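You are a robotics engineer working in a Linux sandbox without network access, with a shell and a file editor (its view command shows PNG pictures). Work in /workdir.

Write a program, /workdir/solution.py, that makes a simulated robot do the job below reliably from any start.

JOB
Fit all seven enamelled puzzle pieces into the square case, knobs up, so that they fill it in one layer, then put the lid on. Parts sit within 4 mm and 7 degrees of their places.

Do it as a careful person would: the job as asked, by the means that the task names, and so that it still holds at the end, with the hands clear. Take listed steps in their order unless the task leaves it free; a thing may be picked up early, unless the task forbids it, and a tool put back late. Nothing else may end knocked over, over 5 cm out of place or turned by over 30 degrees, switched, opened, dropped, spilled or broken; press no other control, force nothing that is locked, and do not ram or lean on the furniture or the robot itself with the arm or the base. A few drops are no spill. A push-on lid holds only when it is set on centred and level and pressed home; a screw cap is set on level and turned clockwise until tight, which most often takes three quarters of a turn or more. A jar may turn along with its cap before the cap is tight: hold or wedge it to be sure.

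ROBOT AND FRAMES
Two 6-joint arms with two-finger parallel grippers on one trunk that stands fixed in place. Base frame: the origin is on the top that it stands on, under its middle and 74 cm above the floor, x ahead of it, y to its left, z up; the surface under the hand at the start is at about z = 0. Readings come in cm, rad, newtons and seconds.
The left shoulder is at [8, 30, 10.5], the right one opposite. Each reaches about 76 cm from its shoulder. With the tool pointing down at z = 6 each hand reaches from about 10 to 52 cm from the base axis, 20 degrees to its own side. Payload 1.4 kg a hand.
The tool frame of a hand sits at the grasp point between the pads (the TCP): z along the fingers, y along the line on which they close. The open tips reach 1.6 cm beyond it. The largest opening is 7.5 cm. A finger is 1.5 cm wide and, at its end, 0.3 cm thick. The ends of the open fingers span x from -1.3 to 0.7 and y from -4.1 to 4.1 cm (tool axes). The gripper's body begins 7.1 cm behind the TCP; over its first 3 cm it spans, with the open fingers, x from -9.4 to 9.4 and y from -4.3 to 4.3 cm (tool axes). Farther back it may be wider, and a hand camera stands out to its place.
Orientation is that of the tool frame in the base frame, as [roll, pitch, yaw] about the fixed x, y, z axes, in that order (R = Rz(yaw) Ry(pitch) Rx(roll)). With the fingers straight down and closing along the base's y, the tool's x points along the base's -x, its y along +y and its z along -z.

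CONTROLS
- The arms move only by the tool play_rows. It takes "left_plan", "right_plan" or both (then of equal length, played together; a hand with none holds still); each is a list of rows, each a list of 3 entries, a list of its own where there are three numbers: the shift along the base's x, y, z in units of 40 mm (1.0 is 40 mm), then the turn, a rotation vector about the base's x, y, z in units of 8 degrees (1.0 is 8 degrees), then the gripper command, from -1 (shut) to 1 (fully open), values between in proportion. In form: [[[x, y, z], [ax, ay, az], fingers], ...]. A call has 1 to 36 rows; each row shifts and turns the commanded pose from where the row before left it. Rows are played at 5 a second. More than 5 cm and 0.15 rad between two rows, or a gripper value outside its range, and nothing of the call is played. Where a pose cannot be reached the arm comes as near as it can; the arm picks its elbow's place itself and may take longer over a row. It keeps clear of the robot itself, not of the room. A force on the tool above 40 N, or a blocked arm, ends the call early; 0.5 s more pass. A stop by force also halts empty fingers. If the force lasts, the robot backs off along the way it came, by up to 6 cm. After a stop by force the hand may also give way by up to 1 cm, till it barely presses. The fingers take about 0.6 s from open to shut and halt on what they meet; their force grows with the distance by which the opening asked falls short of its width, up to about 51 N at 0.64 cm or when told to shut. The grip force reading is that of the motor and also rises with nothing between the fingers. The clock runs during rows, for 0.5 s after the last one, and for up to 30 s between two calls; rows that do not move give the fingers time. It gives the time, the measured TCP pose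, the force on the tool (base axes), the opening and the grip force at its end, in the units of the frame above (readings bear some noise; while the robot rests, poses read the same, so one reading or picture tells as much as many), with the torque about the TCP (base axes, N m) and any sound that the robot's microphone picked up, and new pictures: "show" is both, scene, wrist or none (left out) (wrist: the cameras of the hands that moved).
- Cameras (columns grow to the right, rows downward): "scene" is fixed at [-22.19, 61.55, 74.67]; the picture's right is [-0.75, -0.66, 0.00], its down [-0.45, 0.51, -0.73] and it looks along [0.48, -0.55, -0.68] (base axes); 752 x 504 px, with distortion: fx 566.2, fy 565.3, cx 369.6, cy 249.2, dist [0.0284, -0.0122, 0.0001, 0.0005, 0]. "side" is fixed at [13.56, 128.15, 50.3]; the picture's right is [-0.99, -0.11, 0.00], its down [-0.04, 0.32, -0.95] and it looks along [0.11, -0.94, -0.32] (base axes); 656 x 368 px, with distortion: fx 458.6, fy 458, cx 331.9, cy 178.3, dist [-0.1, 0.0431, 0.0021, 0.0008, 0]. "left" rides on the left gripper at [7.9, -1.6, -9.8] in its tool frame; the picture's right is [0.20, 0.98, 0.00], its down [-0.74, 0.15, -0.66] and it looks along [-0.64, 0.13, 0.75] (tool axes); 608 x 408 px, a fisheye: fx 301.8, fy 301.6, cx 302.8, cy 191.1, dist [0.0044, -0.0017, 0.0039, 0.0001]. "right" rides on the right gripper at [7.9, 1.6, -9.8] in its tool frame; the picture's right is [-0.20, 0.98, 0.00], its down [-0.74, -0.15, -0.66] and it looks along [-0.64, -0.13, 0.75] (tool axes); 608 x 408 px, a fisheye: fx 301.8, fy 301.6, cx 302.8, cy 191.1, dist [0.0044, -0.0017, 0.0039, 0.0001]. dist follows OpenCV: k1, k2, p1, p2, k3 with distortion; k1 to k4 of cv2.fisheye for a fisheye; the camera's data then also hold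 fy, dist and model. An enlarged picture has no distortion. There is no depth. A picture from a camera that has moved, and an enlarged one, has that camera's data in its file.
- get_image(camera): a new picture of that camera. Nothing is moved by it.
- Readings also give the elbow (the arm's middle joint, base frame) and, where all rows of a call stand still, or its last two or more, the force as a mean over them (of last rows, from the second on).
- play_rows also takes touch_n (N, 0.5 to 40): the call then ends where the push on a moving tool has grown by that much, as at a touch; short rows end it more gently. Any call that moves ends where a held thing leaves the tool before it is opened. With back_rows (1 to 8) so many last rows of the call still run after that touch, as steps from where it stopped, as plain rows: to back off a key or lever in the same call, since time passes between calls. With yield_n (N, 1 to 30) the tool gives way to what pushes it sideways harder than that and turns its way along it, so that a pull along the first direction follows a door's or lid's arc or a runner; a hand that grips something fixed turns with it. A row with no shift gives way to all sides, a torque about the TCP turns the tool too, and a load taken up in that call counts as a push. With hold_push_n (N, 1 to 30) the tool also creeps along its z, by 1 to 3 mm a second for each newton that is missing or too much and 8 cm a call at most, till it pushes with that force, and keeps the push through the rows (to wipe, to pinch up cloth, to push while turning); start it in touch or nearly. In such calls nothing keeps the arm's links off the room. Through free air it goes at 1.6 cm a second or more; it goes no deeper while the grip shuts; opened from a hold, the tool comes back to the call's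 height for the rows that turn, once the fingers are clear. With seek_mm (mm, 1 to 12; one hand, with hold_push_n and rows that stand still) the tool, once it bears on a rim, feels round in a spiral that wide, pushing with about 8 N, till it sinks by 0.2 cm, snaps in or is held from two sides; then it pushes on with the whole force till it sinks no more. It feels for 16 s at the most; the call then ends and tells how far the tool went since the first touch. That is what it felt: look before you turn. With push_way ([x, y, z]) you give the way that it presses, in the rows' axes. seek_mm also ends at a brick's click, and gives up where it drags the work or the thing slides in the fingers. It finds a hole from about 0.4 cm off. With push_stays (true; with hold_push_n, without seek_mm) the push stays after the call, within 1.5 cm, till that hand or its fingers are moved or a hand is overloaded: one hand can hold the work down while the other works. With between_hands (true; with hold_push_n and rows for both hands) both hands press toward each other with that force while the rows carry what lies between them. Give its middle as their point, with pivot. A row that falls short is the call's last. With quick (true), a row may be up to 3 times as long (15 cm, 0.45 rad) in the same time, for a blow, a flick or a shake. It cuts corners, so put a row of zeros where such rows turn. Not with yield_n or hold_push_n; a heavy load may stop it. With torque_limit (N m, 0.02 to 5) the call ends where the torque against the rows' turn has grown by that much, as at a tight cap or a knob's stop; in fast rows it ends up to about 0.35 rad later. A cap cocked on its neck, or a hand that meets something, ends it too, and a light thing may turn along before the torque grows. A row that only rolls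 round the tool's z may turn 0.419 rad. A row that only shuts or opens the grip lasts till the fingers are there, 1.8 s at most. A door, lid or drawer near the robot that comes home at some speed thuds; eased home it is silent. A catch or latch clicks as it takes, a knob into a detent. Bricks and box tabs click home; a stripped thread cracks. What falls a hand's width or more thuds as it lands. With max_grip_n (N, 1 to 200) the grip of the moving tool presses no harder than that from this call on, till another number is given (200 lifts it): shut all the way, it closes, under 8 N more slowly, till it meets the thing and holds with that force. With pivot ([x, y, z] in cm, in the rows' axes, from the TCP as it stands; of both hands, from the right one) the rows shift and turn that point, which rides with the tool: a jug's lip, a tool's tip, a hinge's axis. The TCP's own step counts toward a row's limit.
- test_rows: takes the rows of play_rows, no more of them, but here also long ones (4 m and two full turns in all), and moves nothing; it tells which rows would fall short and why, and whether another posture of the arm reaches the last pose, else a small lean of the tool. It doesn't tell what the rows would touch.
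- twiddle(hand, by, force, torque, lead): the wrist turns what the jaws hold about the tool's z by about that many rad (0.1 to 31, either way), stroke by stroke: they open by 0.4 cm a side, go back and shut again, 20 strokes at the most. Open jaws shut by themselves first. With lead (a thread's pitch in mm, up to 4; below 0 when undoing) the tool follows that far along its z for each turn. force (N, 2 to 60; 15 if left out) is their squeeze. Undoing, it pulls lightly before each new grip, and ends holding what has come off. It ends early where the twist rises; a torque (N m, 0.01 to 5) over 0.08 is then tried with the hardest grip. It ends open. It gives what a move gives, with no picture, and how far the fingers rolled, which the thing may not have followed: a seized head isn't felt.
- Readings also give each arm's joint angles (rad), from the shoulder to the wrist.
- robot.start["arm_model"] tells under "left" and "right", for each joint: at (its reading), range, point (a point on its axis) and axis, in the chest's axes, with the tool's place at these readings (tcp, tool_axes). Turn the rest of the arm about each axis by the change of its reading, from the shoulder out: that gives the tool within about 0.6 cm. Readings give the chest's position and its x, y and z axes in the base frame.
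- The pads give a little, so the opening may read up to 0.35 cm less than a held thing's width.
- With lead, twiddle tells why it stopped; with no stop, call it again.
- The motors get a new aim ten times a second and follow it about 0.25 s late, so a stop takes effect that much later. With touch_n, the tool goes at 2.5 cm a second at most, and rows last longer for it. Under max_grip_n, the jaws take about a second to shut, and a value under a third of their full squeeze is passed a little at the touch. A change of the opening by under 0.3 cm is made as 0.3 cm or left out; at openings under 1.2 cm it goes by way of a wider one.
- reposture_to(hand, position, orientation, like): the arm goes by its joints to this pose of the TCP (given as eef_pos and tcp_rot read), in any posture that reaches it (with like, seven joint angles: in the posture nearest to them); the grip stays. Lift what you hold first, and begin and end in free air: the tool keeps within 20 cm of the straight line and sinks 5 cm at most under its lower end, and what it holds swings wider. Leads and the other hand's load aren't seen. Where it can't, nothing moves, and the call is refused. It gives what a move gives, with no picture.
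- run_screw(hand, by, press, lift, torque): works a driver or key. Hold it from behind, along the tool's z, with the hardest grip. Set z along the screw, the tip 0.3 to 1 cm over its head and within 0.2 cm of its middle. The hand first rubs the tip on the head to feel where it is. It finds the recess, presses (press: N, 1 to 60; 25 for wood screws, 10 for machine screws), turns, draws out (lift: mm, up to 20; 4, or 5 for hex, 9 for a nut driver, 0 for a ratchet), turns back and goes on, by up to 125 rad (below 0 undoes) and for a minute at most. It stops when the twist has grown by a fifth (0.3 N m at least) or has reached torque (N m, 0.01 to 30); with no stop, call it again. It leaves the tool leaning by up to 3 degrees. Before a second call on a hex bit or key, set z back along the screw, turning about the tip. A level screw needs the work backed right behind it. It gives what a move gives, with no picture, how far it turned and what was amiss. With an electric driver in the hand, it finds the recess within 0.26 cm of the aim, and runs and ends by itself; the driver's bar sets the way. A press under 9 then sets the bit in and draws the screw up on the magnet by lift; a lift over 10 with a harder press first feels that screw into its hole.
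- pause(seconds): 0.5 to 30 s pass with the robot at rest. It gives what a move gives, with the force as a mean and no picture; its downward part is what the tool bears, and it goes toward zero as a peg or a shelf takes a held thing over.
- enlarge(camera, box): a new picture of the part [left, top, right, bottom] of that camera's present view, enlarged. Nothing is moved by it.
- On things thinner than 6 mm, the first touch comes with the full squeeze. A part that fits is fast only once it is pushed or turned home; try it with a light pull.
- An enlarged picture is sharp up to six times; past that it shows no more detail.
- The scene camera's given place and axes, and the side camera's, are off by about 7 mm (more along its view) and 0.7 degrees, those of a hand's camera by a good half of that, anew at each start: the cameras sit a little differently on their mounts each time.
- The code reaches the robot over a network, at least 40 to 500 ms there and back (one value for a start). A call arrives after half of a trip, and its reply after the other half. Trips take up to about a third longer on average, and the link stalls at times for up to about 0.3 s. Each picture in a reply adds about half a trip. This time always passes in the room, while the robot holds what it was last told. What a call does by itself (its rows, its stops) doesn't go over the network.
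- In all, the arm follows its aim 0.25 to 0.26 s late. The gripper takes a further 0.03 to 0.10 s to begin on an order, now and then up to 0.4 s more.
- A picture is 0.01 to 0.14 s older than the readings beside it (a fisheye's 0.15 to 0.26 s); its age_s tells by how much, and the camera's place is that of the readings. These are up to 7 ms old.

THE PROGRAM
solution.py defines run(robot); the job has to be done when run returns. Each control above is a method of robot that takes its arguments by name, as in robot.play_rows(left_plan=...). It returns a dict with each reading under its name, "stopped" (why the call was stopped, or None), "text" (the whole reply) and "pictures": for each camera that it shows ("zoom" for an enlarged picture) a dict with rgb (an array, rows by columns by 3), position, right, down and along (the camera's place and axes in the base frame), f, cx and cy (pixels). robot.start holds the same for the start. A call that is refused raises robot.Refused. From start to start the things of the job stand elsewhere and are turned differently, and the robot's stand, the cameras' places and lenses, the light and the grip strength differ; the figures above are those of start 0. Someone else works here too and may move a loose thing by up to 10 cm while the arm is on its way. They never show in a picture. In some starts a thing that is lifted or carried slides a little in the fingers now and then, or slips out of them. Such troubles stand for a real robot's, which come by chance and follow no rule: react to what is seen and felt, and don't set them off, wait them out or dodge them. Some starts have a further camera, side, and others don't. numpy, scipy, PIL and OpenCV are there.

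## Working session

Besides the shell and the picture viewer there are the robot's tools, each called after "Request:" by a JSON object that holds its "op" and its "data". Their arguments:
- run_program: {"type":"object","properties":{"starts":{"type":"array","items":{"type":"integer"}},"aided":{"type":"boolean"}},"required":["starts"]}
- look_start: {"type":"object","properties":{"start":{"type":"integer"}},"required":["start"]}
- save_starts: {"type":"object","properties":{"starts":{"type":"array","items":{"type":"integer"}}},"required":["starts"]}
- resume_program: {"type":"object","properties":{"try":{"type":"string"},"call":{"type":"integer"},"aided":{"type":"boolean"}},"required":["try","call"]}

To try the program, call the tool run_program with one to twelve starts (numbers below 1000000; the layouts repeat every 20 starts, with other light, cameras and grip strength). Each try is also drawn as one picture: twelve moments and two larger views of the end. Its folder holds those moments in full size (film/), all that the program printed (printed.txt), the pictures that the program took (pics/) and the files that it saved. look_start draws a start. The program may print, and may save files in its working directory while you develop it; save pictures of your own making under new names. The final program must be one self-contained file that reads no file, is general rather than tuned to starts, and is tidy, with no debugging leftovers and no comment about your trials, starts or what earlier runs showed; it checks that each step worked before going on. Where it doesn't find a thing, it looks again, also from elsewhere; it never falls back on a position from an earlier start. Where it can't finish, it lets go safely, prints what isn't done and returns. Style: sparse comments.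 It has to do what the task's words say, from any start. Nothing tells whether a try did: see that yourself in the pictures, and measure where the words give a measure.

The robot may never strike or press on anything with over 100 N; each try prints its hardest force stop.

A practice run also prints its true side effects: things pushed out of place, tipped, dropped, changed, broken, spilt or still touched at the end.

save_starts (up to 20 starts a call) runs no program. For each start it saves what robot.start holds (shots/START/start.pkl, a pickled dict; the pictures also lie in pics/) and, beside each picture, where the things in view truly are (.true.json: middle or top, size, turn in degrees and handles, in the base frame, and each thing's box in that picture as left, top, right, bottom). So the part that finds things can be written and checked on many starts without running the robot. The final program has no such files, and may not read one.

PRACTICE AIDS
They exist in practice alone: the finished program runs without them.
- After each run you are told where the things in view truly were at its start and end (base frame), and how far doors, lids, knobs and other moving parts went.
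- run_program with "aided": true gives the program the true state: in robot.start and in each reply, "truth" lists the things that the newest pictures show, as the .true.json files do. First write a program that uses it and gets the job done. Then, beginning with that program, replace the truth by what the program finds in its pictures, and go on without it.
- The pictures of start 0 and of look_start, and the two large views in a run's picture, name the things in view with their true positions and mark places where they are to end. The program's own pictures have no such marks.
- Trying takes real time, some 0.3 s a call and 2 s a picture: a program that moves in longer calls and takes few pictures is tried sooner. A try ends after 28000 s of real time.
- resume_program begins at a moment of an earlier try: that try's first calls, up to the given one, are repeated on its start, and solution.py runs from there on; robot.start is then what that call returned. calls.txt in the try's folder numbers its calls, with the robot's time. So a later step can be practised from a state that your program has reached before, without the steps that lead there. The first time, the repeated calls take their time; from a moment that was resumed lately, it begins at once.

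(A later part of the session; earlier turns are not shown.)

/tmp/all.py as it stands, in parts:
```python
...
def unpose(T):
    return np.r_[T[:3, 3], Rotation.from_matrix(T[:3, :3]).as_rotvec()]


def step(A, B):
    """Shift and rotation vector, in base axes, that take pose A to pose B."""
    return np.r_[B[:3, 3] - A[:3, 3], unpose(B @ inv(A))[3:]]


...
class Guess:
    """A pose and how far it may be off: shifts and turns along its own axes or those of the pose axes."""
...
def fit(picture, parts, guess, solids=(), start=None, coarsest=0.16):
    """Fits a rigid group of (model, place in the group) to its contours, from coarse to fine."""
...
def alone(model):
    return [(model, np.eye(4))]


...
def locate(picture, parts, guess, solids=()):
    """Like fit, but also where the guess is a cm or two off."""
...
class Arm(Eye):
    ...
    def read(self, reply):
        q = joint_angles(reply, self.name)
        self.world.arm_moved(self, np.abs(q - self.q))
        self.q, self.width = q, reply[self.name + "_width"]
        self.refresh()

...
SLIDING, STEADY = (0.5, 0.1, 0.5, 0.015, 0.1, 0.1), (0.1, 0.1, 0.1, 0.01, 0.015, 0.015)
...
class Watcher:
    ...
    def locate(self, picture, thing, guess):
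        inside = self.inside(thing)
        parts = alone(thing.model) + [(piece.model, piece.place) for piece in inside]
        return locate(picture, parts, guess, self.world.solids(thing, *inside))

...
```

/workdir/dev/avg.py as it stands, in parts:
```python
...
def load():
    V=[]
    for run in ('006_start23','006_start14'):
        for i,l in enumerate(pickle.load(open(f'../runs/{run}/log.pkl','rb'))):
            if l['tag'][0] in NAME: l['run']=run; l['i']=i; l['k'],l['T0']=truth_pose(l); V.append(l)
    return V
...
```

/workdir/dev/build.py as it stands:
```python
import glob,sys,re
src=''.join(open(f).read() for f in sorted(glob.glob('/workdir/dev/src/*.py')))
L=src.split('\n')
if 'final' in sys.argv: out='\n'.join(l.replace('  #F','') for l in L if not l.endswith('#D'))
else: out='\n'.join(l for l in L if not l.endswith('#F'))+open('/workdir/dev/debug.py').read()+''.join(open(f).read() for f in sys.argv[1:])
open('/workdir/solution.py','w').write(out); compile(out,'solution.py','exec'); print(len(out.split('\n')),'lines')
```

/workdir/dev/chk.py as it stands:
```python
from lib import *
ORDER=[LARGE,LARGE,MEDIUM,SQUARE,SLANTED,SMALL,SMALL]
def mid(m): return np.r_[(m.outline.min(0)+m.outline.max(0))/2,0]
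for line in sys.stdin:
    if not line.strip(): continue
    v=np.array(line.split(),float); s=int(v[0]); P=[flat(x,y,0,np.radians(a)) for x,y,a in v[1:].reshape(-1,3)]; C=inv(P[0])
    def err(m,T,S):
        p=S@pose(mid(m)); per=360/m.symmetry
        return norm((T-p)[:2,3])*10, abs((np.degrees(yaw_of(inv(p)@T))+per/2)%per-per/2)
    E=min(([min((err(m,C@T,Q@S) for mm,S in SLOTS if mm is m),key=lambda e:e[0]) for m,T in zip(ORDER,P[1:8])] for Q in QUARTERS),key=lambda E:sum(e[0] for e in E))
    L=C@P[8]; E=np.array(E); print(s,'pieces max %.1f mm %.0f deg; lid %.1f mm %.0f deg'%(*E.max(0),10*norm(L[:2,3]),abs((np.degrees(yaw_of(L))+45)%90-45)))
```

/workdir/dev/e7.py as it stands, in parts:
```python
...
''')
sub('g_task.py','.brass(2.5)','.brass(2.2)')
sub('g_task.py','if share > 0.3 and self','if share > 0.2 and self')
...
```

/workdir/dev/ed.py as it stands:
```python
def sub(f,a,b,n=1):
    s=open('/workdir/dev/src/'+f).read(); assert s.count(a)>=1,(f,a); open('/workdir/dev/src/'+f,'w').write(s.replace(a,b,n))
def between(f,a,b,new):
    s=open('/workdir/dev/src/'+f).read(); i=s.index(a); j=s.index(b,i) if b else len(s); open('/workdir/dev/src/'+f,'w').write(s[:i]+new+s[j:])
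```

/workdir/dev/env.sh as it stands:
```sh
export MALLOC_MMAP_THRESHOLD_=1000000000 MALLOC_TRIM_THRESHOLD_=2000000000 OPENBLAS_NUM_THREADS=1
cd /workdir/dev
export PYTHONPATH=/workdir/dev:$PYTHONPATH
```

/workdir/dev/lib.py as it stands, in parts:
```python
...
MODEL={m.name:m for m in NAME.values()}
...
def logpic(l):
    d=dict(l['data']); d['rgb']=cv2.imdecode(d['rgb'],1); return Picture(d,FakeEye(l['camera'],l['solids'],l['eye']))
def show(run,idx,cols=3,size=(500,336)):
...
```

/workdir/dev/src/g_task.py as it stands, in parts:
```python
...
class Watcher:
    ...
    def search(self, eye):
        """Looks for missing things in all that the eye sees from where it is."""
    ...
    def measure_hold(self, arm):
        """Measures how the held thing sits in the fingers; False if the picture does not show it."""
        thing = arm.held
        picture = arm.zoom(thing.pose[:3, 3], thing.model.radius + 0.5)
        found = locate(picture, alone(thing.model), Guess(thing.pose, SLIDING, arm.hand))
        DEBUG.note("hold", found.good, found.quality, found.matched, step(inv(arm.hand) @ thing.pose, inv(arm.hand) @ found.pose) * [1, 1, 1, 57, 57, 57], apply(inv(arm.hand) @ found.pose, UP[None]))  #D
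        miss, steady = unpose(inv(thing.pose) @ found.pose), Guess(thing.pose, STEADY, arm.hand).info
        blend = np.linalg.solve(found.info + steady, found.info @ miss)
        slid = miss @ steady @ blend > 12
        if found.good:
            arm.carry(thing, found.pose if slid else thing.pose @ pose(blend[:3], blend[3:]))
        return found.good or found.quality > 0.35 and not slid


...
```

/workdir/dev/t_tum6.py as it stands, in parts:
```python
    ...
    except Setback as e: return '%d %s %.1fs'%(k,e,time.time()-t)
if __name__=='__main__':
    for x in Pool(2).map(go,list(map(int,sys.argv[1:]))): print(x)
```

Request:
{"op": "run_program", "data": {"starts": [319,325]}}

```text
start 319: the program ran to its end; ended at 651 s after 404 calls; force stops 0; side effects: none; picture: runs/042_start319/film.png
truly, at the start (base frame, cm): square case middle [25.8, -5.5, 1.4], turned 167.0 degrees; large triangle middle [38.0, 20.4, 2.6], turned 40.0 degrees; large triangle middle [27.0, 36.7, 2.2], turned -153.0 degrees; medium triangle middle [45.4, 5.9, 2.2], turned -142.0 degrees; square block middle [49.6, 24.9, 2.6], turned -3.0 degrees; slanted block middle [25.9, 12.3, 2.6], turned -84.0 degrees; small triangle middle [31.2, -35.1, 2.6], turned -85.0 degrees; small triangle middle [26.2, -43.6, 2.6], turned 113.0 degrees; enamelled lid middle [49.8, -40.0, 3.5], turned 110.0 degrees; lid board middle [37.4, -33.7, 0.5], turned -97.0 degrees; puzzle board middle [36.7, 20.8, 0.5], turned -86.0 degrees
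truly, at the end (base frame, cm): square case middle [25.8, -5.5, 1.4], turned 167.0 degrees; large triangle middle [22.2, -4.5, 2.6], turned -103.0 degrees; large triangle middle [26.5, -1.9, 2.6], turned 167.0 degrees; medium triangle middle [29.9, -12.1, 2.6], turned -148.0 degrees; square block middle [24.8, -8.9, 2.6], turned -14.0 degrees; slanted block middle [31.5, -5.0, 2.6], turned -103.0 degrees; small triangle middle [21.0, -9.9, 2.6], turned -14.0 degrees; small triangle middle [27.6, -6.0, 2.6], turned 76.0 degrees; enamelled lid middle [25.8, -5.5, 4.7], turned 167.0 degrees
Setback: the slanted piece is not seen where it lay.
Setback: the small triangle does not go into its slot.
Setback: the small triangle is not seen in its slot.
Done: all pieces are in the case and the lid is on.
real 406 s, 104 pictures, 3 setbacks

start 325: the program ran to its end; ended at 575 s after 388 calls; force stops 0; side effects: none; picture: runs/042_start325/film.png
truly, at the start (base frame, cm): square case middle [43.3, 9.6, 1.4], turned -96.0 degrees; large triangle middle [37.6, 35.3, 2.6], turned 39.0 degrees; large triangle middle [23.0, 52.3, 1.7], turned -107.0 degrees; medium triangle middle [45.1, 25.7, 2.6], turned 1.0 degrees; square block middle [50.7, 44.4, 2.4], turned 80.0 degrees; slanted block middle [25.5, 27.2, 2.6], turned -85.0 degrees; small triangle middle [22.3, -14.1, 2.0], turned 162.0 degrees; small triangle middle [28.3, -31.2, 2.0], turned 86.0 degrees; enamelled lid middle [44.6, -10.8, 3.5], turned 180.0 degrees; puzzle board middle [36.3, 35.6, 0.5], turned -87.0 degrees; lid board middle [38.1, -15.7, 0.5], turned -92.0 degrees
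truly, at the end (base frame, cm): square case middle [43.3, 9.6, 1.4], turned -96.0 degrees; large triangle middle [39.7, 9.9, 2.6], turned -96.0 degrees; large triangle middle [43.8, 13.1, 2.6], turned 174.0 degrees; medium triangle middle [48.2, 3.6, 2.6], turned -141.0 degrees; square block middle [43.1, 6.0, 2.6], turned 175.0 degrees; slanted block middle [49.0, 10.6, 2.6], turned 84.0 degrees; small triangle middle [39.1, 4.6, 2.6], turned -5.0 degrees; small triangle middle [45.2, 9.5, 2.6], turned 84.0 degrees; enamelled lid middle [43.3, 9.6, 4.7], turned 84.0 degrees
Setback: the medium triangle is not in the fingers.
Setback: the slanted piece is not seen where it lay.
Done: all pieces are in the case and the lid is on.
real 360 s, 98 pictures, 2 setbacks
```

```bash
cd /workdir/runs/042_start319; n=$(grep -n "does not go into" notes.txt | head -1 | cut -d: -f1); sed -n "$((n-42)),$((n+95))p" notes.txt | grep -v "expects\|steer" | cut -c1-150
```

```text
 289.6 p48 plan small triangle right 0.00 0 [90.00 0.00] [32.34 -35.11 2.50]
 300.8 p49 track small triangle True 0.92 94
 303.4 p50 track small triangle True 0.94 91
 311.5 p50 gripped 1.14
 313.3 p51 hold True 0.92 76 [-0.09 0.05 0.01 0.02 -0.19 -0.34] [-0.28 0.05 0.91]
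 317.4 p52 track case True 0.80 247
 317.4 p52 seated large triangle True 0.92 [-0.05 -0.00] 0.22 rise 0.13
 317.4 p52 seated medium triangle True 0.92 [-0.07 -0.19] 0.03 rise 0.25
 317.4 p52 insert small triangle [-0.07 0.07] [0.11 -0.33] 0.21
 319.9 p53 hold True 0.62 50 [0.11 -0.04 -0.15 5.61 0.69 3.87] [-0.26 0.06 0.72]
 319.9 p54 track case True 0.83 155
 319.9 p54 align [-0.15 -0.03 -0.02] 0.15
 322.6 p54 lower [0.09 0.02 -0.46 0.22 -0.07 -0.07] -0.32 [0.70 1.80 0.80]
 323.8 p54 lower [0.11 -0.06 -0.25 0.03 0.07 -0.14] -0.23 [1.30 -0.30 -2.50]
 325.1 p54 lower [0.02 -0.01 0.01 -0.06 0.13 0.03] 0 [0.30 0.30 -0.20]
 326.3 p54 lower [0.00 -0.02 -1.16 -0.20 0.23 -0.09] 0 [-0.20 0.10 0.40]
 327.5 p54 lower [0.00 -0.02 -0.93 -0.20 0.23 -0.09] 0 [0.00 -0.80 -0.20]
 328.7 p54 lower [-0.01 -0.04 -0.60 -0.16 0.19 -0.09] 0 [-0.20 1.20 0.10]
 329.9 p54 lower [-0.05 -0.05 -0.26 0.37 -0.06 -0.09] 0 [-0.40 -0.40 0.70]
 331.1 p54 lower [-0.01 -0.06 0.20 0.06 0.01 0.03] 0 [0.60 1.00 0.30]
 333.7 p54 lower [-0.09 -0.03 -1.11 0.02 0.04 0.08] -0.27 [2.00 1.40 0.40]
 334.9 p54 lower [-0.07 -0.01 -0.87 -0.25 -0.13 0.08] 0 [1.40 1.40 -0.50]
 336.4 p54 lower [-0.01 -0.02 -0.70 -0.23 -0.01 0.02] 0.13 [2.50 2.40 2.10]
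 337.6 p54 lower [-0.08 -0.03 -0.70 -0.23 -0.01 0.13] 0.42 [0.90 -0.50 1.70]
 338.8 p54 lower [-0.07 -0.02 -0.65 -0.23 -0.01 0.13] 0.68 [1.00 0.90 6.20]
 338.8 p55 hold True 0.62 54 [0.57 0.08 -0.82 2.72 -1.33 2.56] [0.27 0.12 0.00]
 338.8 p55 down True [0.67 0.98 0.92] [-0.54 0.03 0.86]
 342.8 p55 SETBACK the small triangle does not go into its slot
 344.7 p56 track case True 0.87 319
 344.7 p56 seated large triangle True 0.95 [-0.04 0.00] 0.25 rise 0.10
 344.7 p56 seated medium triangle True 0.91 [-0.07 -0.19] 0.02 rise 0.22
 344.7 p56 seated slanted piece True 0.98 [-0.02 -0.11] 0.10 rise 0.33
 344.7 p56 insert small triangle [-0.07 0.07] [0.11 -0.33] 0.22
 348.9 p57 hold True 0.57 50 [-0.14 0.01 0.18 0.01 1.80 -0.38] [0.10 0.14 0.20]
 348.9 p58 track case True 0.68 174
 348.9 p58 align [-0.06 -0.09 -0.02] 0.11
 352.8 p58 lower [-0.06 -0.11 -0.53 -0.16 0.18 -0.19] -0.24 [0.80 1.50 -0.60]
 354.1 p58 lower [-0.04 -0.09 -0.43 -0.39 0.35 -0.19] -0.04 [1.60 -0.10 2.90]
 355.3 p58 lower [-0.09 -0.10 -0.42 -0.47 0.42 0.20] 0.25 [0.80 1.50 4.40]
 356.5 p58 lower [-0.08 -0.09 -0.40 -0.47 0.42 0.20] 0.53 [1.80 2.60 5.80]
 357.7 p58 lower [-0.01 0.06 -0.26 -0.13 0.38 0.31] 0.68 [1.70 0.90 6.70]
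 358.9 p58 lower [0.02 0.12 -0.21 -0.14 0.38 0.20] 0.94 [1.50 1.00 8.10]
 365.8 p58 lower [0.06 0.13 -1.53 0.23 -0.15 -0.27] -0.15 [-2.10 -2.70 9.30]
 367.0 p58 lower [0.10 0.06 -1.52 0.20 -0.03 0.06] 0.15 [0.20 -1.80 11.00]
 368.2 p58 lower [0.05 0.10 -1.49 0.23 -0.07 0.06] 0.42 [-0.60 -0.90 13.10]
 369.4 p58 lower [0.09 0.06 -1.49 0.23 -0.07 -0.06] 0.72 [0.40 -1.20 14.60]
 370.6 p58 lower [0.11 0.17 0.02 1.28 -0.58 0.04] 0 [-0.50 -0.60 8.50]
 373.3 p58 lower [-0.22 0.01 -1.36 0.03 0.57 0.26] -0.20 [1.00 -0.70 9.50]
 374.5 p58 lower [-0.20 -0.04 -1.40 0.02 0.57 0.04] 0.15 [0.10 -2.10 10.40]
 375.7 p58 lower [-0.21 -0.04 -1.35 -0.12 0.67 0.04] 0.39 [1.70 0.40 14.70]
 377.0 p58 lower [-0.19 -0.01 -1.33 -0.07 0.64 0.04] 0.67 [2.10 1.30 17.30]
 377.0 p59 hold True 0.57 48 [-0.39 -0.11 0.56 4.20 0.63 -4.43] [-0.16 0.12 0.57]
 377.0 p59 down True [-0.12 0.45 0.15] [0.44 -0.29 0.16]
 382.9 p60 track case True 0.54 169
 382.9 p60 seated medium triangle True 0.75 [-0.09 -0.20] 0.87 rise 0.24
 382.9 p60 seated small triangle True 0.79 [0.29 -0.64] 8.78 rise 0.17
 387.4 p61 track case True 0.75 527
 387.4 p61 seated small triangle True 0.88 [0.33 -0.68] 9.03 rise 0.14
 395.3 p62 track case True 0.84 560
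 404.3 p63 track case True 0.83 580
 404.3 p63 seated small triangle True 0.90 [0.29 -0.59] 9.26 rise 0.32
 404.3 p63 SETBACK the small triangle is not seen in its slot
 408.7 p64 mirror small triangle 0.67 0.59 [10.94 7.81] 0.01 1.12
 408.7 p64 found right small triangle 0.67 [22.63 -10.21 2.58] [True, False]
 408.7 p64 plan small triangle left 0.04 0 [270.00 -7.00] [22.63 -10.21 2.58]
 420.1 p65 track small triangle True 0.88 93
 422.7 p66 track small triangle True 0.83 77
 432.1 p66 gripped 1.14
 434.0 p67 hold True 0.82 65 [-0.13 -0.02 -0.03 -0.04 0.29 -0.10] [-0.34 -0.02 0.91]
 436.9 p68 track case True 0.93 453
 436.9 p68 seated large triangle True 1.00 [-0.00 0.02] 0.31 rise 0.09
 436.9 p68 seated large triangle True 0.99 [-0.05 0.03] 0.90 rise 0.20
 436.9 p68 seated slanted piece True 0.98 [-0.04 -0.09] 0.47 rise 0.13
 436.9 p68 insert small triangle [-0.07 0.07] [0.13 -0.33] 0.24
 443.3 p69 hold True 0.72 57 [-0.01 0.00 -0.00 -0.06 0.29 -0.18] [-0.34 -0.02 0.87]
 443.3 p70 track case True 0.97 362
 443.3 p70 align [0.08 -0.03 0.04] 0.10
 446.3 p70 lower [0.07 -0.08 -0.24 -0.69 0.04 -0.05] 0 [0.30 -0.70 0.10]
 447.5 p70 lower [0.01 -0.16 0.18 -0.72 0.02 -0.16] 0 [1.10 -0.80 0.10]
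 450.1 p70 lower [0.06 0.13 -0.94 0.22 0.10 0.38] 0 [1.70 -1.60 1.80]
 451.3 p70 lower [-0.02 -0.05 -0.58 0.06 -0.09 0.16] 0 [0.80 -1.50 0.00]
 452.5 p70 lower [-0.02 0.03 -0.45 0.27 -0.06 -0.23] 0.17 [-0.40 -2.30 0.20]
 453.7 p70 lower [0.10 -0.05 -0.06 0.12 -0.12 -0.12] 0 [1.40 -3.10 0.10]
 456.3 p70 lower [-0.04 0.03 -1.46 0.20 0.11 0.09] -0.10 [0.60 0.20 0.10]
 457.5 p70 lower [-0.04 0.03 -1.08 0.27 0.13 0.09] 0 [-0.60 -0.10 0.60]
 458.7 p70 lower [-0.02 0.07 -1.08 0.36 0.04 0.10] 0.30 [1.30 0.50 1.00]
 459.9 p70 lower [-0.05 0.15 -0.90 0.58 0.12 0.10] 0.42 [0.80 -1.40 2.00]
 461.1 p70 lower [-0.03 0.10 -0.85 0.47 0.08 0.10] 0.67 [0.70 -0.50 3.80]
 461.1 p71 hold True 0.67 53 [-0.00 -0.00 0.00 -0.04 0.32 -0.10] [-0.36 -0.03 0.87]
 461.1 p71 down True [0.25 0.27 0.24] [-0.11 -0.05 0.25]
 466.9 p72 track case True 0.92 411
```

```bash
cd /workdir/dev; . ./env.sh; python -c "
from lib import *
show('042_start319',[51,53,55,57,59,69],3,(500,400))"
```

```text
(no output)
```

View /tmp/m.png

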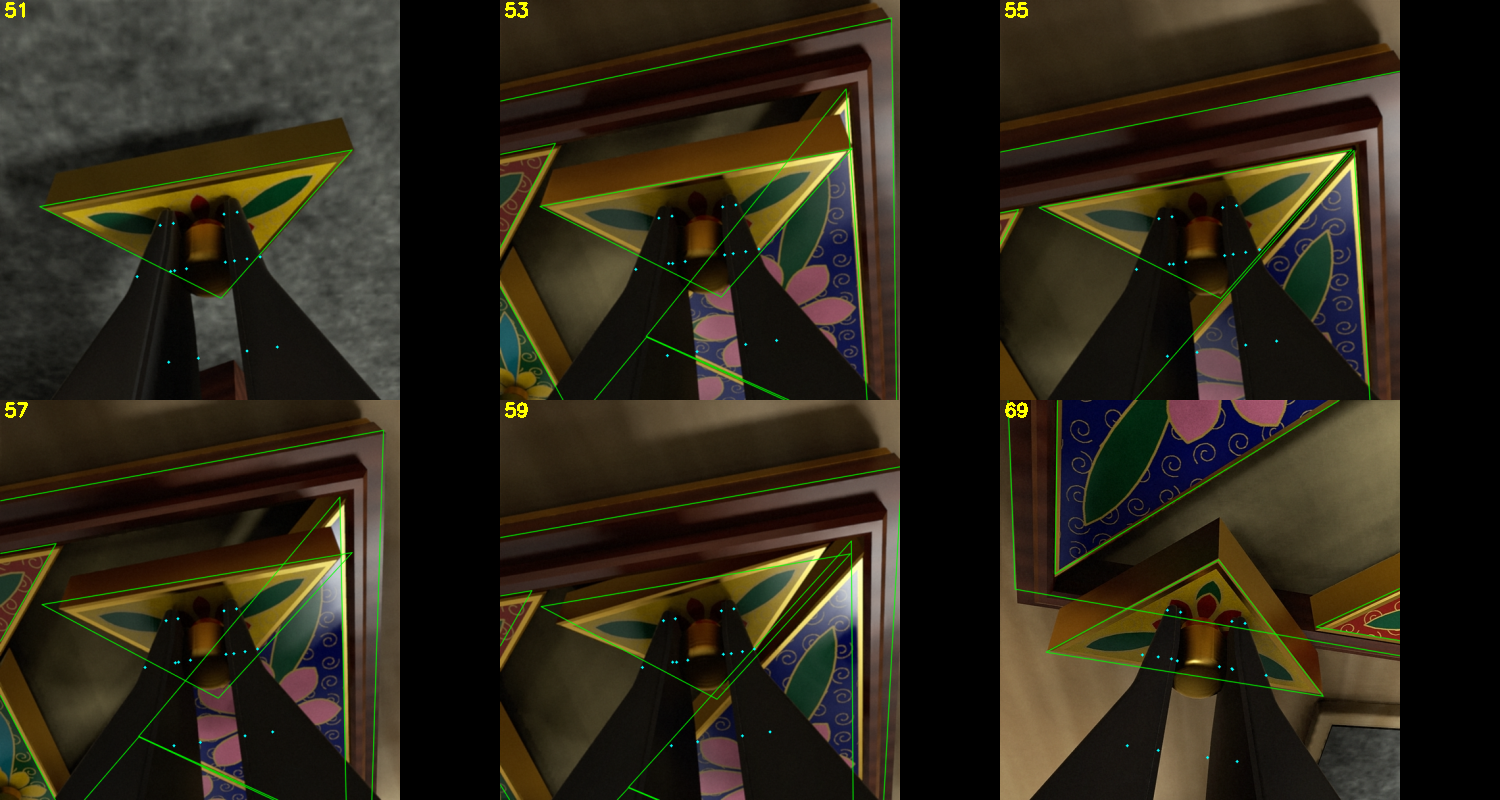

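```bash
cd /workdir/dev; . ./env.sh; cat > t_slid.py <<'EOF'
from lib import *
import re,os
from multiprocessing import Pool
def events(r):
    out=[]; N=open(r+'/notes.txt').read().split('\n'); L=None; name=None
    for l in N:
        if ' gripped ' in l: first=True
        if ' hold ' in l:
            L=L or pickle.load(open(r+'/log.pkl','rb')); i=int(l.split()[1][1:]); e=L[i]
            n,T,_,_=min((t for t in e['things'] if t[1] is not None and t[0]!='case'),key=lambda t:norm(t[1][:3,3]-e['hand'][:3,3]))
            out.append((r[-12:],i,n,T,first,e)); first=False
    return out
if __name__=='__main__':
    R=[r for p in ('027','028','03[0-6]','042') for r in sorted(glob.glob(f'/workdir/runs/{p}_*')) if os.path.exists(r+'/log.pkl')]
    E=sum(Pool(2).map(events,R),[]); pickle.dump(E,open('/tmp/holds.pkl','wb')); print(len(R),len(E))
EOF
python t_slid.py; cat > t_slid2.py <<'EOF'
from lib import *
from multiprocessing import Pool
E=pickle.load(open('/tmp/holds.pkl','rb'))
def one(k):
    r,i,n,T,first,e=E[k]; p=logpic(e); m=MODEL[n]; H=e['hand']
    f=locate(p,alone(m),Guess(T,SLIDING,H))
    miss,steady=unpose(inv(T)@f.pose),Guess(T,STEADY,H).info
    s=miss@steady@np.linalg.solve(f.info+steady,f.info@miss)
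    z=fit(p,alone(m),Guess(T,np.array(STEADY)*.25,H))
    return k,f.good,f.quality,f.matched,s,z.matched,step(inv(H)@T,inv(H)@f.pose)*[1,1,1,57,57,57],step(inv(H)@T,inv(H)@z.pose)*[1,1,1,57,57,57]
if __name__=='__main__':
    R=Pool(2).map(one,[k for k in range(len(E)) if not E[k][4]],8); pickle.dump(R,open('/tmp/holdres.pkl','wb'))
    for k,g,q,n,s,z,d,dz in R:
        if g and s>12: print(k,E[k][0][-12:].replace('start',''),E[k][1],E[k][2][:5],'q%.2f s%.0f ratio %.2f'%(q,s,z/n),d.round(1))
    print(len(R))
EOF
time python t_slid2.py
```

```text
28 776
71 027_246 61 small q0.72 s34 ratio 0.75 [ 0.6  0.1 -1.   0.9 -3.5  1. ]
119 027_249 27 large q0.98 s16 ratio 0.74 [ 0.  -0.  -0.   0.  -4.  -0.1]
194 028_250 100 lid q0.96 s18 ratio 0.53 [ 0.   0.   0.1  0.5 -2.8  2.2]
195 028_250 102 lid q0.97 s14 ratio 0.59 [ 0.  -0.   0.1  0.5 -2.   2.4]
333 028_255 111 lid q1.00 s12 ratio 0.77 [-0.1 -0.   0.3  0.6 -0.   0.6]
415 035_265 81 lid q0.99 s36 ratio 0.31 [-0.3  0.   0.6 -0.1  0.3 -0.5]
478 035_272 86 lid q0.94 s47 ratio 0.12 [ 0.1  0.   0.6 -1.  -0.8 -2.9]
671 036_306 61 squar q0.89 s18 ratio 0.95 [-0.  -0.  -0.1  0.  -6.9  0.1]
729 042_319 55 small q0.62 s20 ratio 0.72 [ 0.6  0.1 -0.8  2.7 -1.3  2.6]
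731 042_319 59 small q0.57 s38 ratio 0.12 [-0.4 -0.1  0.6  4.2  0.6 -4.4]
534
real	1m8.460s
user	2m9.903s
sys	0m1.257s
```

```bash
cd /workdir/dev; . ./env.sh; python - <<'EOF'
from lib import *
E=pickle.load(open('/tmp/holds.pkl','rb')); R=pickle.load(open('/tmp/holdres.pkl','rb'))
D=np.array([r[6] for r in R if r[1]]); print(np.percentile(D,[0,0.5,2,50,98,99.5,100],axis=0))
print('not good:',[(r[0],E[r[0]][2][:5],round(r[2],2)) for r in R if not r[1]])
for k in [r[0] for r in R if r[1] and r[6][2]<-0.3]:
    r,i,n,T,first,e=E[k]; p=logpic(e); m=MODEL[n]; H=e['hand']
    for sp in (SLIDING,STEADY):
        f=(locate if sp is SLIDING else fit)(p,alone(m),Guess(T,sp,H))
        miss,steady=unpose(inv(T)@f.pose),Guess(T,STEADY,H).info; b=np.linalg.solve(f.info+steady,f.info@miss)
        print(k,n,f.good,'%.2f'%f.quality,step(inv(H)@T,inv(H)@f.pose)*[1,1,1,57,57,57],'s %.1f'%(miss@steady@b),b*[1,1,1,57,57,57])
EOF
```

```text
[[-0.39 -0.11 -0.97 -1.48 -6.95 -4.43]
 [-0.16 -0.04 -0.2  -1.04 -4.05 -1.29]
 [-0.1  -0.02 -0.13 -0.48 -2.73 -0.76]
 [ 0.   -0.   -0.    0.01 -0.01 -0.  ]
 [ 0.1   0.03  0.2   0.62  1.34  0.5 ]
 [ 0.14  0.05  0.47  1.52  1.95  2.24]
 [ 0.63  0.09  0.57  5.61  3.26  3.87]]
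not good: [(647, 'small', 0.6)]
71 small triangle True 0.72 [ 0.63  0.09 -0.97  0.9  -3.53  1.04] s 33.9 [-0.07 -0.19  0.16  0.8  -0.17 -0.38]
71 small triangle True 0.56 [ 0.01  0.01 -0.01  0.   -0.03  0.06] s 0.0 [-0.01  0.    0.    0.    0.01 -0.03]
729 small triangle True 0.62 [ 0.57  0.08 -0.82  2.72 -1.33  2.56] s 19.8 [-0.02 -0.11  0.12  0.51  0.11 -0.89]
729 small triangle False 0.49 [ 0.    0.02  0.    0.   -0.01  0.03] s 0.0 [-0.02 -0.   -0.    0.01  0.01 -0.04]
```

```bash
cd /workdir/dev; . ./env.sh; python - <<'EOF'
from ed import *
sub('g_task.py','''        found = locate(picture, alone(thing.model), Guess(thing.pose, SLIDING, arm.hand))
''','''        found = locate(picture, alone(thing.model), Guess(thing.pose, SLIDING, arm.hand))
        # The fingertips leave the thing hardly any room to slide upward.
        if (inv(thing.pose) @ found.pose)[2, 3] > 0.5:
            found = fit(picture, alone(thing.model), Guess(thing.pose, STEADY, arm.hand))
''')
EOF
for d in /workdir/runs/02[78]_* /workdir/runs/03[56]_*; do grep -A3 gripped $d/notes.txt | grep " hold " ; done | python -c "
import sys,re,numpy as np
D=np.array([re.search(r'\[(.*?)\]',l)[1].split() for l in sys.stdin],float); np.set_printoptions(precision=2,suppress=True); print(len(D)); print(np.percentile(D,[0,1,5,50,95,99,100],axis=0))"; python build.py probe7.py
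```

```text
248
[[-0.47 -0.34 -0.34 -2.61 -2.38 -6.43]
 [-0.26 -0.28 -0.24 -1.07 -1.73 -2.88]
 [-0.14 -0.14 -0.19 -0.37 -0.82 -0.6 ]
 [ 0.    0.    0.   -0.01  0.02  0.01]
 [ 0.15  0.17  0.33  0.45  2.07  1.07]
 [ 0.21  0.37  0.57  1.43  4.41  3.66]
 [ 0.29  0.6   1.81  4.56  6.07  5.16]]
1884 lines
```

Request:
{"op": "run_program", "data": {"starts": [9,13,15,16], "aided": true}}

```text
start 9: the program ran to its end; ended at 1220 s after 689 calls; force stops 0; side effects: none; picture: runs/043_start9/film.png
truly, at the start (base frame, cm): square case middle [33.1, 18.7, 1.4], turned -92.0 degrees; large triangle middle [46.8, 43.2, 2.6], turned -176.0 degrees; large triangle middle [20.2, 60.4, 2.2], turned -29.0 degrees; medium triangle middle [44.9, 35.4, 2.6], turned 0.0 degrees; square block middle [36.7, 58.0, 2.6], turned -90.0 degrees; slanted block middle [25.3, 37.2, 2.6], turned -86.0 degrees; small triangle middle [31.7, -2.0, 2.6], turned 119.0 degrees; small triangle middle [10.4, -4.9, 1.7], turned -129.0 degrees; enamelled lid middle [45.2, -7.5, 3.5], turned -95.0 degrees; puzzle board middle [36.2, 45.4, 0.5], turned -88.0 degrees; lid board middle [37.6, -7.3, 0.5], turned -92.0 degrees
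truly, at the end (base frame, cm): square case middle [33.1, 18.8, 1.4], turned -92.0 degrees; large triangle middle [33.5, 22.5, 2.6], turned 178.0 degrees; large triangle middle [29.4, 18.7, 2.6], turned -92.0 degrees; medium triangle middle [38.3, 13.1, 2.6], turned -137.0 degrees; square block middle [33.0, 15.0, 2.6], turned -2.0 degrees; slanted block middle [38.5, 20.2, 2.6], turned -93.0 degrees; small triangle middle [34.9, 18.5, 2.6], turned 87.0 degrees; small triangle middle [29.3, 13.4, 2.6], turned -2.0 degrees; enamelled lid middle [33.1, 18.7, 4.7], turned -92.0 degrees
Done: all pieces are in the case and the lid is on.
real 868 s, 202 pictures, 0 setbacks

start 13: the program ran to its end; ended at 1618 s after 963 calls; force stops 0; side effects: none; picture: runs/043_start13/film.png
truly, at the start (base frame, cm): square case middle [31.0, -6.3, 1.4], turned -3.0 degrees; large triangle middle [39.5, 19.5, 2.6], turned 38.0 degrees; large triangle middle [23.3, 30.3, 2.6], turned 62.0 degrees; medium triangle middle [46.9, 9.8, 2.6], turned 0.0 degrees; square block middle [39.6, 35.5, 2.3], turned -100.0 degrees; slanted block middle [27.3, 11.8, 2.6], turned -86.0 degrees; small triangle middle [28.6, -30.4, 2.6], turned -88.0 degrees; small triangle middle [25.3, -41.5, 2.5], turned -10.0 degrees; enamelled lid middle [42.0, -39.3, 3.5], turned 81.0 degrees; lid board middle [39.5, -36.0, 0.5], turned -88.0 degrees; puzzle board middle [38.3, 19.9, 0.5], turned -88.0 degrees
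truly, at the end (base frame, cm): square case middle [31.0, -6.3, 1.4], turned -3.0 degrees; large triangle middle [30.7, -9.7, 2.6], turned 0.0 degrees; large triangle middle [34.7, -6.4, 2.6], turned 88.0 degrees; medium triangle middle [25.8, -0.5, 2.6], turned 42.0 degrees; square block middle [31.3, -2.5, 2.6], turned -2.0 degrees; slanted block middle [25.5, -7.6, 2.6], turned -92.0 degrees; small triangle middle [29.1, -5.9, 2.6], turned -92.0 degrees; small triangle middle [34.9, -0.9, 2.6], turned 177.0 degrees; enamelled lid middle [31.0, -6.3, 4.7], turned 88.0 degrees
Setback: the medium triangle is not in the fingers.
Setback: the slanted piece does not go into its slot.
Setback: the slanted piece does not go into its slot.
Setback: the slanted piece does not go into its slot.
Setback: the slanted piece does not go into its slot.
Setback: the slanted piece does not go into its slot.
Done: all pieces are in the case and the lid is on.
real 1230 s, 316 pictures, 6 setbacks

start 15: the program ran to its end; ended at 1221 s after 690 calls; force stops 0; side effects: none; picture: runs/043_start15/film.png
truly, at the start (base frame, cm): square case middle [31.8, -20.8, 1.4], turned -89.0 degrees; large triangle middle [44.5, 8.9, 2.6], turned -173.0 degrees; large triangle middle [23.8, 21.6, 2.2], turned -61.0 degrees; medium triangle middle [41.8, -2.4, 2.6], turned -22.0 degrees; square block middle [45.2, 20.2, 2.3], turned -73.0 degrees; slanted block middle [24.2, -2.7, 2.6], turned -88.0 degrees; small triangle middle [9.9, -49.2, 1.7], turned -157.0 degrees; small triangle middle [26.7, -50.6, 2.6], turned -54.0 degrees; enamelled lid middle [49.8, -57.0, 3.3], turned -170.0 degrees; lid board middle [38.8, -50.9, 0.5], turned -84.0 degrees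; puzzle board middle [35.5, 5.0, 0.5], turned -90.0 degrees
truly, at the end (base frame, cm): square case middle [31.8, -20.8, 1.4], turned -89.0 degrees; large triangle middle [31.7, -24.5, 2.6], turned 0.0 degrees; large triangle middle [35.3, -20.9, 2.6], turned 91.0 degrees; medium triangle middle [26.2, -15.5, 2.6], turned 45.0 degrees; square block middle [31.7, -17.3, 2.6], turned 0.0 degrees; slanted block middle [26.3, -22.7, 2.6], turned 90.0 degrees; small triangle middle [30.0, -20.9, 2.6], turned -89.0 degrees; small triangle middle [35.5, -15.4, 2.6], turned -179.0 degrees; enamelled lid middle [31.8, -20.8, 4.7], turned 1.0 degrees
Setback: the right arm was stopped: out of reach.
Setback: the slanted piece is not in the fingers.
Done: all pieces are in the case and the lid is on.
real 885 s, 208 pictures, 2 setbacks

start 16: the program ran to its end; ended at 2657 s after 1169 calls; force stops 0; side effects: none; picture: runs/043_start16/film.png
truly, at the start (base frame, cm): square case middle [30.7, -11.0, 1.4], turned -92.0 degrees; large triangle middle [38.9, 13.2, 2.6], turned -122.0 degrees; large triangle middle [15.3, 13.1, 1.7], turned 75.0 degrees; medium triangle middle [47.7, 1.6, 2.6], turned -177.0 degrees; square block middle [50.9, 18.8, 2.6], turned -178.0 degrees; slanted block middle [28.6, 5.9, 2.6], turned -86.0 degrees; small triangle middle [25.9, -33.0, 2.6], turned 147.0 degrees; small triangle middle [23.4, -50.4, 2.5], turned 174.0 degrees; enamelled lid middle [50.9, -46.4, 3.4], turned 33.0 degrees; lid board middle [39.3, -39.5, 0.5], turned -97.0 degrees; puzzle board middle [39.6, 13.9, 0.5], turned -88.0 degrees; large petal middle [35.3, 32.5, -33.8], turned 0.0 degrees; large petal middle [45.3, 32.5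, -33.8], turned 0.0 degrees
truly, at the end (base frame, cm): square case middle [30.7, -11.0, 1.4], turned -92.0 degrees; large triangle middle [30.7, -14.2, 2.6], turned -2.0 degrees; large triangle middle [27.0, -10.7, 2.6], turned -92.0 degrees; medium triangle middle [36.4, -5.7, 2.6], turned -47.0 degrees; square block middle [34.5, -10.9, 2.6], turned 88.0 degrees; slanted block middle [29.3, -5.5, 2.6], turned 178.0 degrees; small triangle middle [30.7, -9.1, 2.6], turned 177.0 degrees; small triangle middle [36.2, -14.5, 2.6], turned 88.0 degrees; enamelled lid middle [30.7, -11.0, 4.7], turned 88.0 degrees
Setback: the tumbled medium triangle is not seen where it lay.
Setback: the tumbled medium triangle is not seen where it lay.
Setback: the tumbled medium triangle is not seen where it lay.
Setback: the tumbled medium triangle is not seen where it lay.
Setback: the tumbled medium triangle is not seen where it lay.
Setback: the tumbled medium triangle is not seen where it lay.
Setback: the tumbled medium triangle is not seen where it lay.
Done: all pieces are in the case and the lid is on.
real 1736 s, 440 pictures, 7 setbacks
```

```bash
cd /workdir/dev; . ./env.sh; sed -i "s/print(s,'pieces max %.1f mm %.0f deg; lid %.1f mm %.0f deg'%(\*E.max(0),/print(s,E[:,0].round(1),'max %.1f mm %.0f deg; lid %.1f mm %.0f deg'%(*E.max(0),/" chk.py; python chk.py <<'EOF'
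9 33.1 18.8 -92 33.5 22.5 178 29.4 18.7 -92 38.3 13.1 -137 33 15 -2 38.5 20.2 -93 34.9 18.5 87 29.3 13.4 -2 33.1 18.7 -92
13 31 -6.3 -3 30.7 -9.7 0 34.7 -6.4 88 25.8 -.5 42 31.3 -2.5 -2 25.5 -7.6 -92 29.1 -5.9 -92 34.9 -.9 177 31 -6.3 88
15 31.8 -20.8 -89 31.7 -24.5 0 35.3 -20.9 91 26.2 -15.5 45 31.7 -17.3 0 26.3 -22.7 90 30 -20.9 -89 35.5 -15.4 -179 31.8 -20.8 1
16 30.7 -11 -92 30.7 -14.2 -2 27 -10.7 -92 36.4 -5.7 -47 34.5 -10.9 88 29.3 -5.5 178 30.7 -9.1 177 36.2 -14.5 88 30.7 -11 88
325 43.3 9.6 -96 43.6 13.1 174 39.6 9.9 -96 48 3.6 -141 42.9 5.9 174 48.8 10.7 -97 45.2 9.1 84 39.1 4.5 -6 43.3 9.6 84
EOF
grep -E "insert|down|seated large|SETBACK|INJECT" /workdir/runs/043_start16/notes.txt | grep -v tumbled | cut -c1-120 | head -70
```

```text
9 [2.9 2.4 1.2 2.  2.2 2.4 1.2] max 2.9 mm 1 deg; lid 1.0 mm 0 deg
13 [2.4 1.3 1.7 2.3 2.2 3.2 1.8] max 3.2 mm 3 deg; lid 0.0 mm 1 deg
15 [1.9 2.  1.2 1.1 1.3 0.7 2.1] max 2.1 mm 1 deg; lid 0.0 mm 0 deg
16 [4.3 2.  1.6 3.  2.1 1.1 3.6] max 4.3 mm 1 deg; lid 0.0 mm 0 deg
325 [1.2 1.3 1.2 1.2 1.4 3.3 1.1] max 3.3 mm 1 deg; lid 0.0 mm 0 deg
  85.0 p16 INJECT drop large triangle case [37.70 -13.31 8.57]
 127.5 p23 insert large triangle [0.00 0.06] [0.00 -0.10] 0.19
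 153.9 p26 down True [-0.13 -0.06 -0.11] [0.02 -0.01 -0.10]
 160.1 p27 seated large triangle True 0.91 [0.02 0.03] 0.54 rise 0.23
 194.5 p30 INJECT drop large triangle case [25.47 -2.19 8.60]
 242.5 p40 insert large triangle [-0.06 0.00] [0.04 -0.06] 0.13
 270.8 p43 down True [-0.10 -0.15 -0.12] [0.09 -0.03 -0.12]
 277.1 p44 seated large triangle True 1.00 [0.02 0.03] 0.43 rise 0.18
 277.1 p44 seated large triangle True 0.98 [0.02 -0.04] 0.11 rise 0.05
 311.1 p47 INJECT drop medium triangle case [22.30 -6.21 8.51]
 352.8 p53 INJECT drop medium triangle case [36.25 -2.19 8.84]
 397.6 p63 INJECT flip medium triangle
1190.4 p228 seated large triangle True 0.97 [0.03 0.02] 0.46 rise 0.34
1190.4 p228 seated large triangle True 0.98 [-0.03 -0.07] 0.08 rise 0.44
1190.4 p228 insert medium triangle [0.08 -0.08] [-0.14 0.14] 0.25
1217.0 p231 down True [-0.28 -0.22 -0.27] [0.04 -0.12 -0.26]
1250.1 p235 INJECT drop slanted piece case [27.52 -3.35 7.87]
1285.0 p240 seated large triangle True 0.90 [0.01 0.06] 0.32 rise 0.26
1285.0 p240 seated large triangle True 0.97 [-0.03 -0.11] 0.12 rise 0.16
1285.0 p240 insert slanted piece [0.07 0.04] [-0.09 -0.20] 0.20
1321.0 p243 down True [0.16 0.15 0.16 0.16] [0.02 -0.04 0.16]
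1327.3 p244 seated large triangle True 0.80 [0.00 0.05] 0.44 rise 0.21
1355.3 p247 INJECT drop small triangle lid [46.02 -37.23 9.02]
1451.9 p269 INJECT drop small triangle case [23.12 -11.08 8.23]
1736.4 p314 seated large triangle True 0.99 [-0.01 0.06] 0.13 rise 0.27
1736.4 p314 seated large triangle True 1.00 [-0.02 -0.07] 0.62 rise 0.16
1736.4 p314 insert small triangle [-0.03 -0.07] [0.19 0.03] 0.13
1760.8 p317 down True [0.01 0.02 -0.00] [-0.03 0.12 0.01]
1799.0 p321 INJECT drop square case [22.02 -6.87 8.42]
1917.7 p341 INJECT flip square
2124.8 p366 seated large triangle True 0.98 [0.01 0.08] 0.09 rise 0.28
2124.8 p366 insert square [-0.00 -0.07] [0.02 -0.03] 0.10
2151.7 p369 down True [-0.06 -0.05 -0.06 -0.08] [0.07 0.07 -0.06]
2157.8 p370 seated large triangle True 1.00 [-0.03 0.07] 0.15 rise 0.17
2157.8 p370 seated large triangle True 0.99 [-0.02 -0.05] 0.38 rise 0.09
2196.6 p372 INJECT flip small triangle
2525.4 p420 seated large triangle True 1.00 [0.06 0.10] 0.02 rise 0.11
2525.4 p420 insert small triangle [-0.08 -0.00] [-0.14 0.02] 0.03
2549.4 p423 down True [-0.09 -0.08 -0.09] [0.04 -0.03 -0.09]
2555.5 p424 seated large triangle True 0.99 [0.05 0.11] 0.18 rise 0.07
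2562.5 p425 seated large triangle True 0.99 [0.05 0.08] 0.30 rise 0.07
2562.5 p425 seated large triangle True 1.00 [0.31 -0.11] 0.22 rise 0.07
2570.1 p426 seated large triangle True 0.99 [0.02 0.09] 0.14 rise 0.25
2570.1 p426 seated large triangle True 0.99 [0.29 -0.12] 0.22 rise 0.08
```

```bash
cd /workdir/dev; . ./env.sh; cat > t_off.py <<'EOF'
import glob,re,numpy as np
np.set_printoptions(precision=2,suppress=True,linewidth=170)
A=[]
for p in ('027','028','035','036','042','043'):
  for r in sorted(glob.glob(f'/workdir/runs/{p}_*')):
    try: N=open(r+'/notes.txt').read().split('\n')
    except: continue
    S=[(int(l.split()[1][1:]),l.split()[3],np.array(re.search(r'\[(.*?)\]',l)[1].split(),float),float(l.split('] ')[1].split()[0])) for l in N if ' seated ' in l and 'True' in l]
    if not S: continue
    d=np.array([np.hypot(*s[2]) for s in S]); A+=list(d)
    last=[s for s in S if s[0]>=S[-1][0]-1]
    print(r[-12:],'all max %.2f'%d.max(),'n>0.27:',(d>0.27).sum(),'last',np.array(sorted([np.hypot(*s[2]) for s in last])[-3:]),max(last,key=lambda s:np.hypot(*s[2]))[1])
print(np.percentile(A,[50,90,97,99]))
EOF
python t_off.py
```

```text
027_start244 all max 0.24 n>0.27: 0 last [0.12 0.15 0.24] small
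027_start245 all max 0.21 n>0.27: 0 last [0.11 0.2  0.21] small
027_start246 all max 0.18 n>0.27: 0 last [0.16 0.17 0.18] large
027_start248 all max 0.20 n>0.27: 0 last [0.15 0.2  0.2 ] small
027_start249 all max 0.21 n>0.27: 0 last [0.16 0.18 0.21] small
027_start267 all max 0.21 n>0.27: 0 last [0.18 0.21 0.21] large
028_start250 all max 0.28 n>0.27: 2 last [0.2  0.27 0.28] large
028_start251 all max 0.17 n>0.27: 0 last [0.1  0.11 0.17] small
028_start252 all max 0.28 n>0.27: 1 last [0.17 0.22 0.27] large
028_start253 all max 0.21 n>0.27: 0 last [0.21 0.21] small
028_start254 all max 0.18 n>0.27: 0 last [0.15 0.16 0.18] slanted
028_start255 all max 0.19 n>0.27: 0 last [0.14 0.16 0.17] small
035_start257 all max 0.21 n>0.27: 0 last [0.17 0.2  0.21] large
035_start258 all max 0.16 n>0.27: 0 last [0.11 0.14 0.16] large
035_start265 all max 0.18 n>0.27: 0 last [0.17 0.18 0.18] small
035_start271 all max 0.22 n>0.27: 0 last [0.19 0.21 0.22] slanted
035_start272 all max 0.23 n>0.27: 0 last [0.19 0.2  0.23] small
035_start275 all max 0.13 n>0.27: 0 last [0.07 0.09] large
036_start300 all max 0.18 n>0.27: 0 last [0.1  0.11 0.14] large
036_start301 all max 0.09 n>0.27: 0 last [0.04 0.08] medium
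036_start302 all max 0.23 n>0.27: 0 last [0.17 0.2  0.21] small
036_start303 all max 0.18 n>0.27: 0 last [0.13 0.17 0.18] square
036_start304 all max 0.22 n>0.27: 0 last [0.1  0.12 0.16] large
036_start305 all max 0.35 n>0.27: 5 last [0.14 0.15 0.32] slanted
036_start306 all max 0.14 n>0.27: 0 last [0.09 0.09 0.1 ] square
036_start307 all max 0.43 n>0.27: 3 last [0.17 0.21 0.21] square
042_start319 all max 0.76 n>0.27: 5 last [0.12 0.24 0.32] medium
042_start325 all max 0.23 n>0.27: 0 last [0.17 0.21 0.23] slanted
/043_start13 all max 0.32 n>0.27: 4 last [0.18 0.18] small
/043_start15 all max 0.25 n>0.27: 0 last [0.09 0.14 0.2 ] small
/043_start16 all max 0.33 n>0.27: 2 last [0.21 0.23 0.31] large
s/043_start9 all max 0.25 n>0.27: 0 last [0.18 0.23 0.25] large
[0.1  0.18 0.24 0.29]
```

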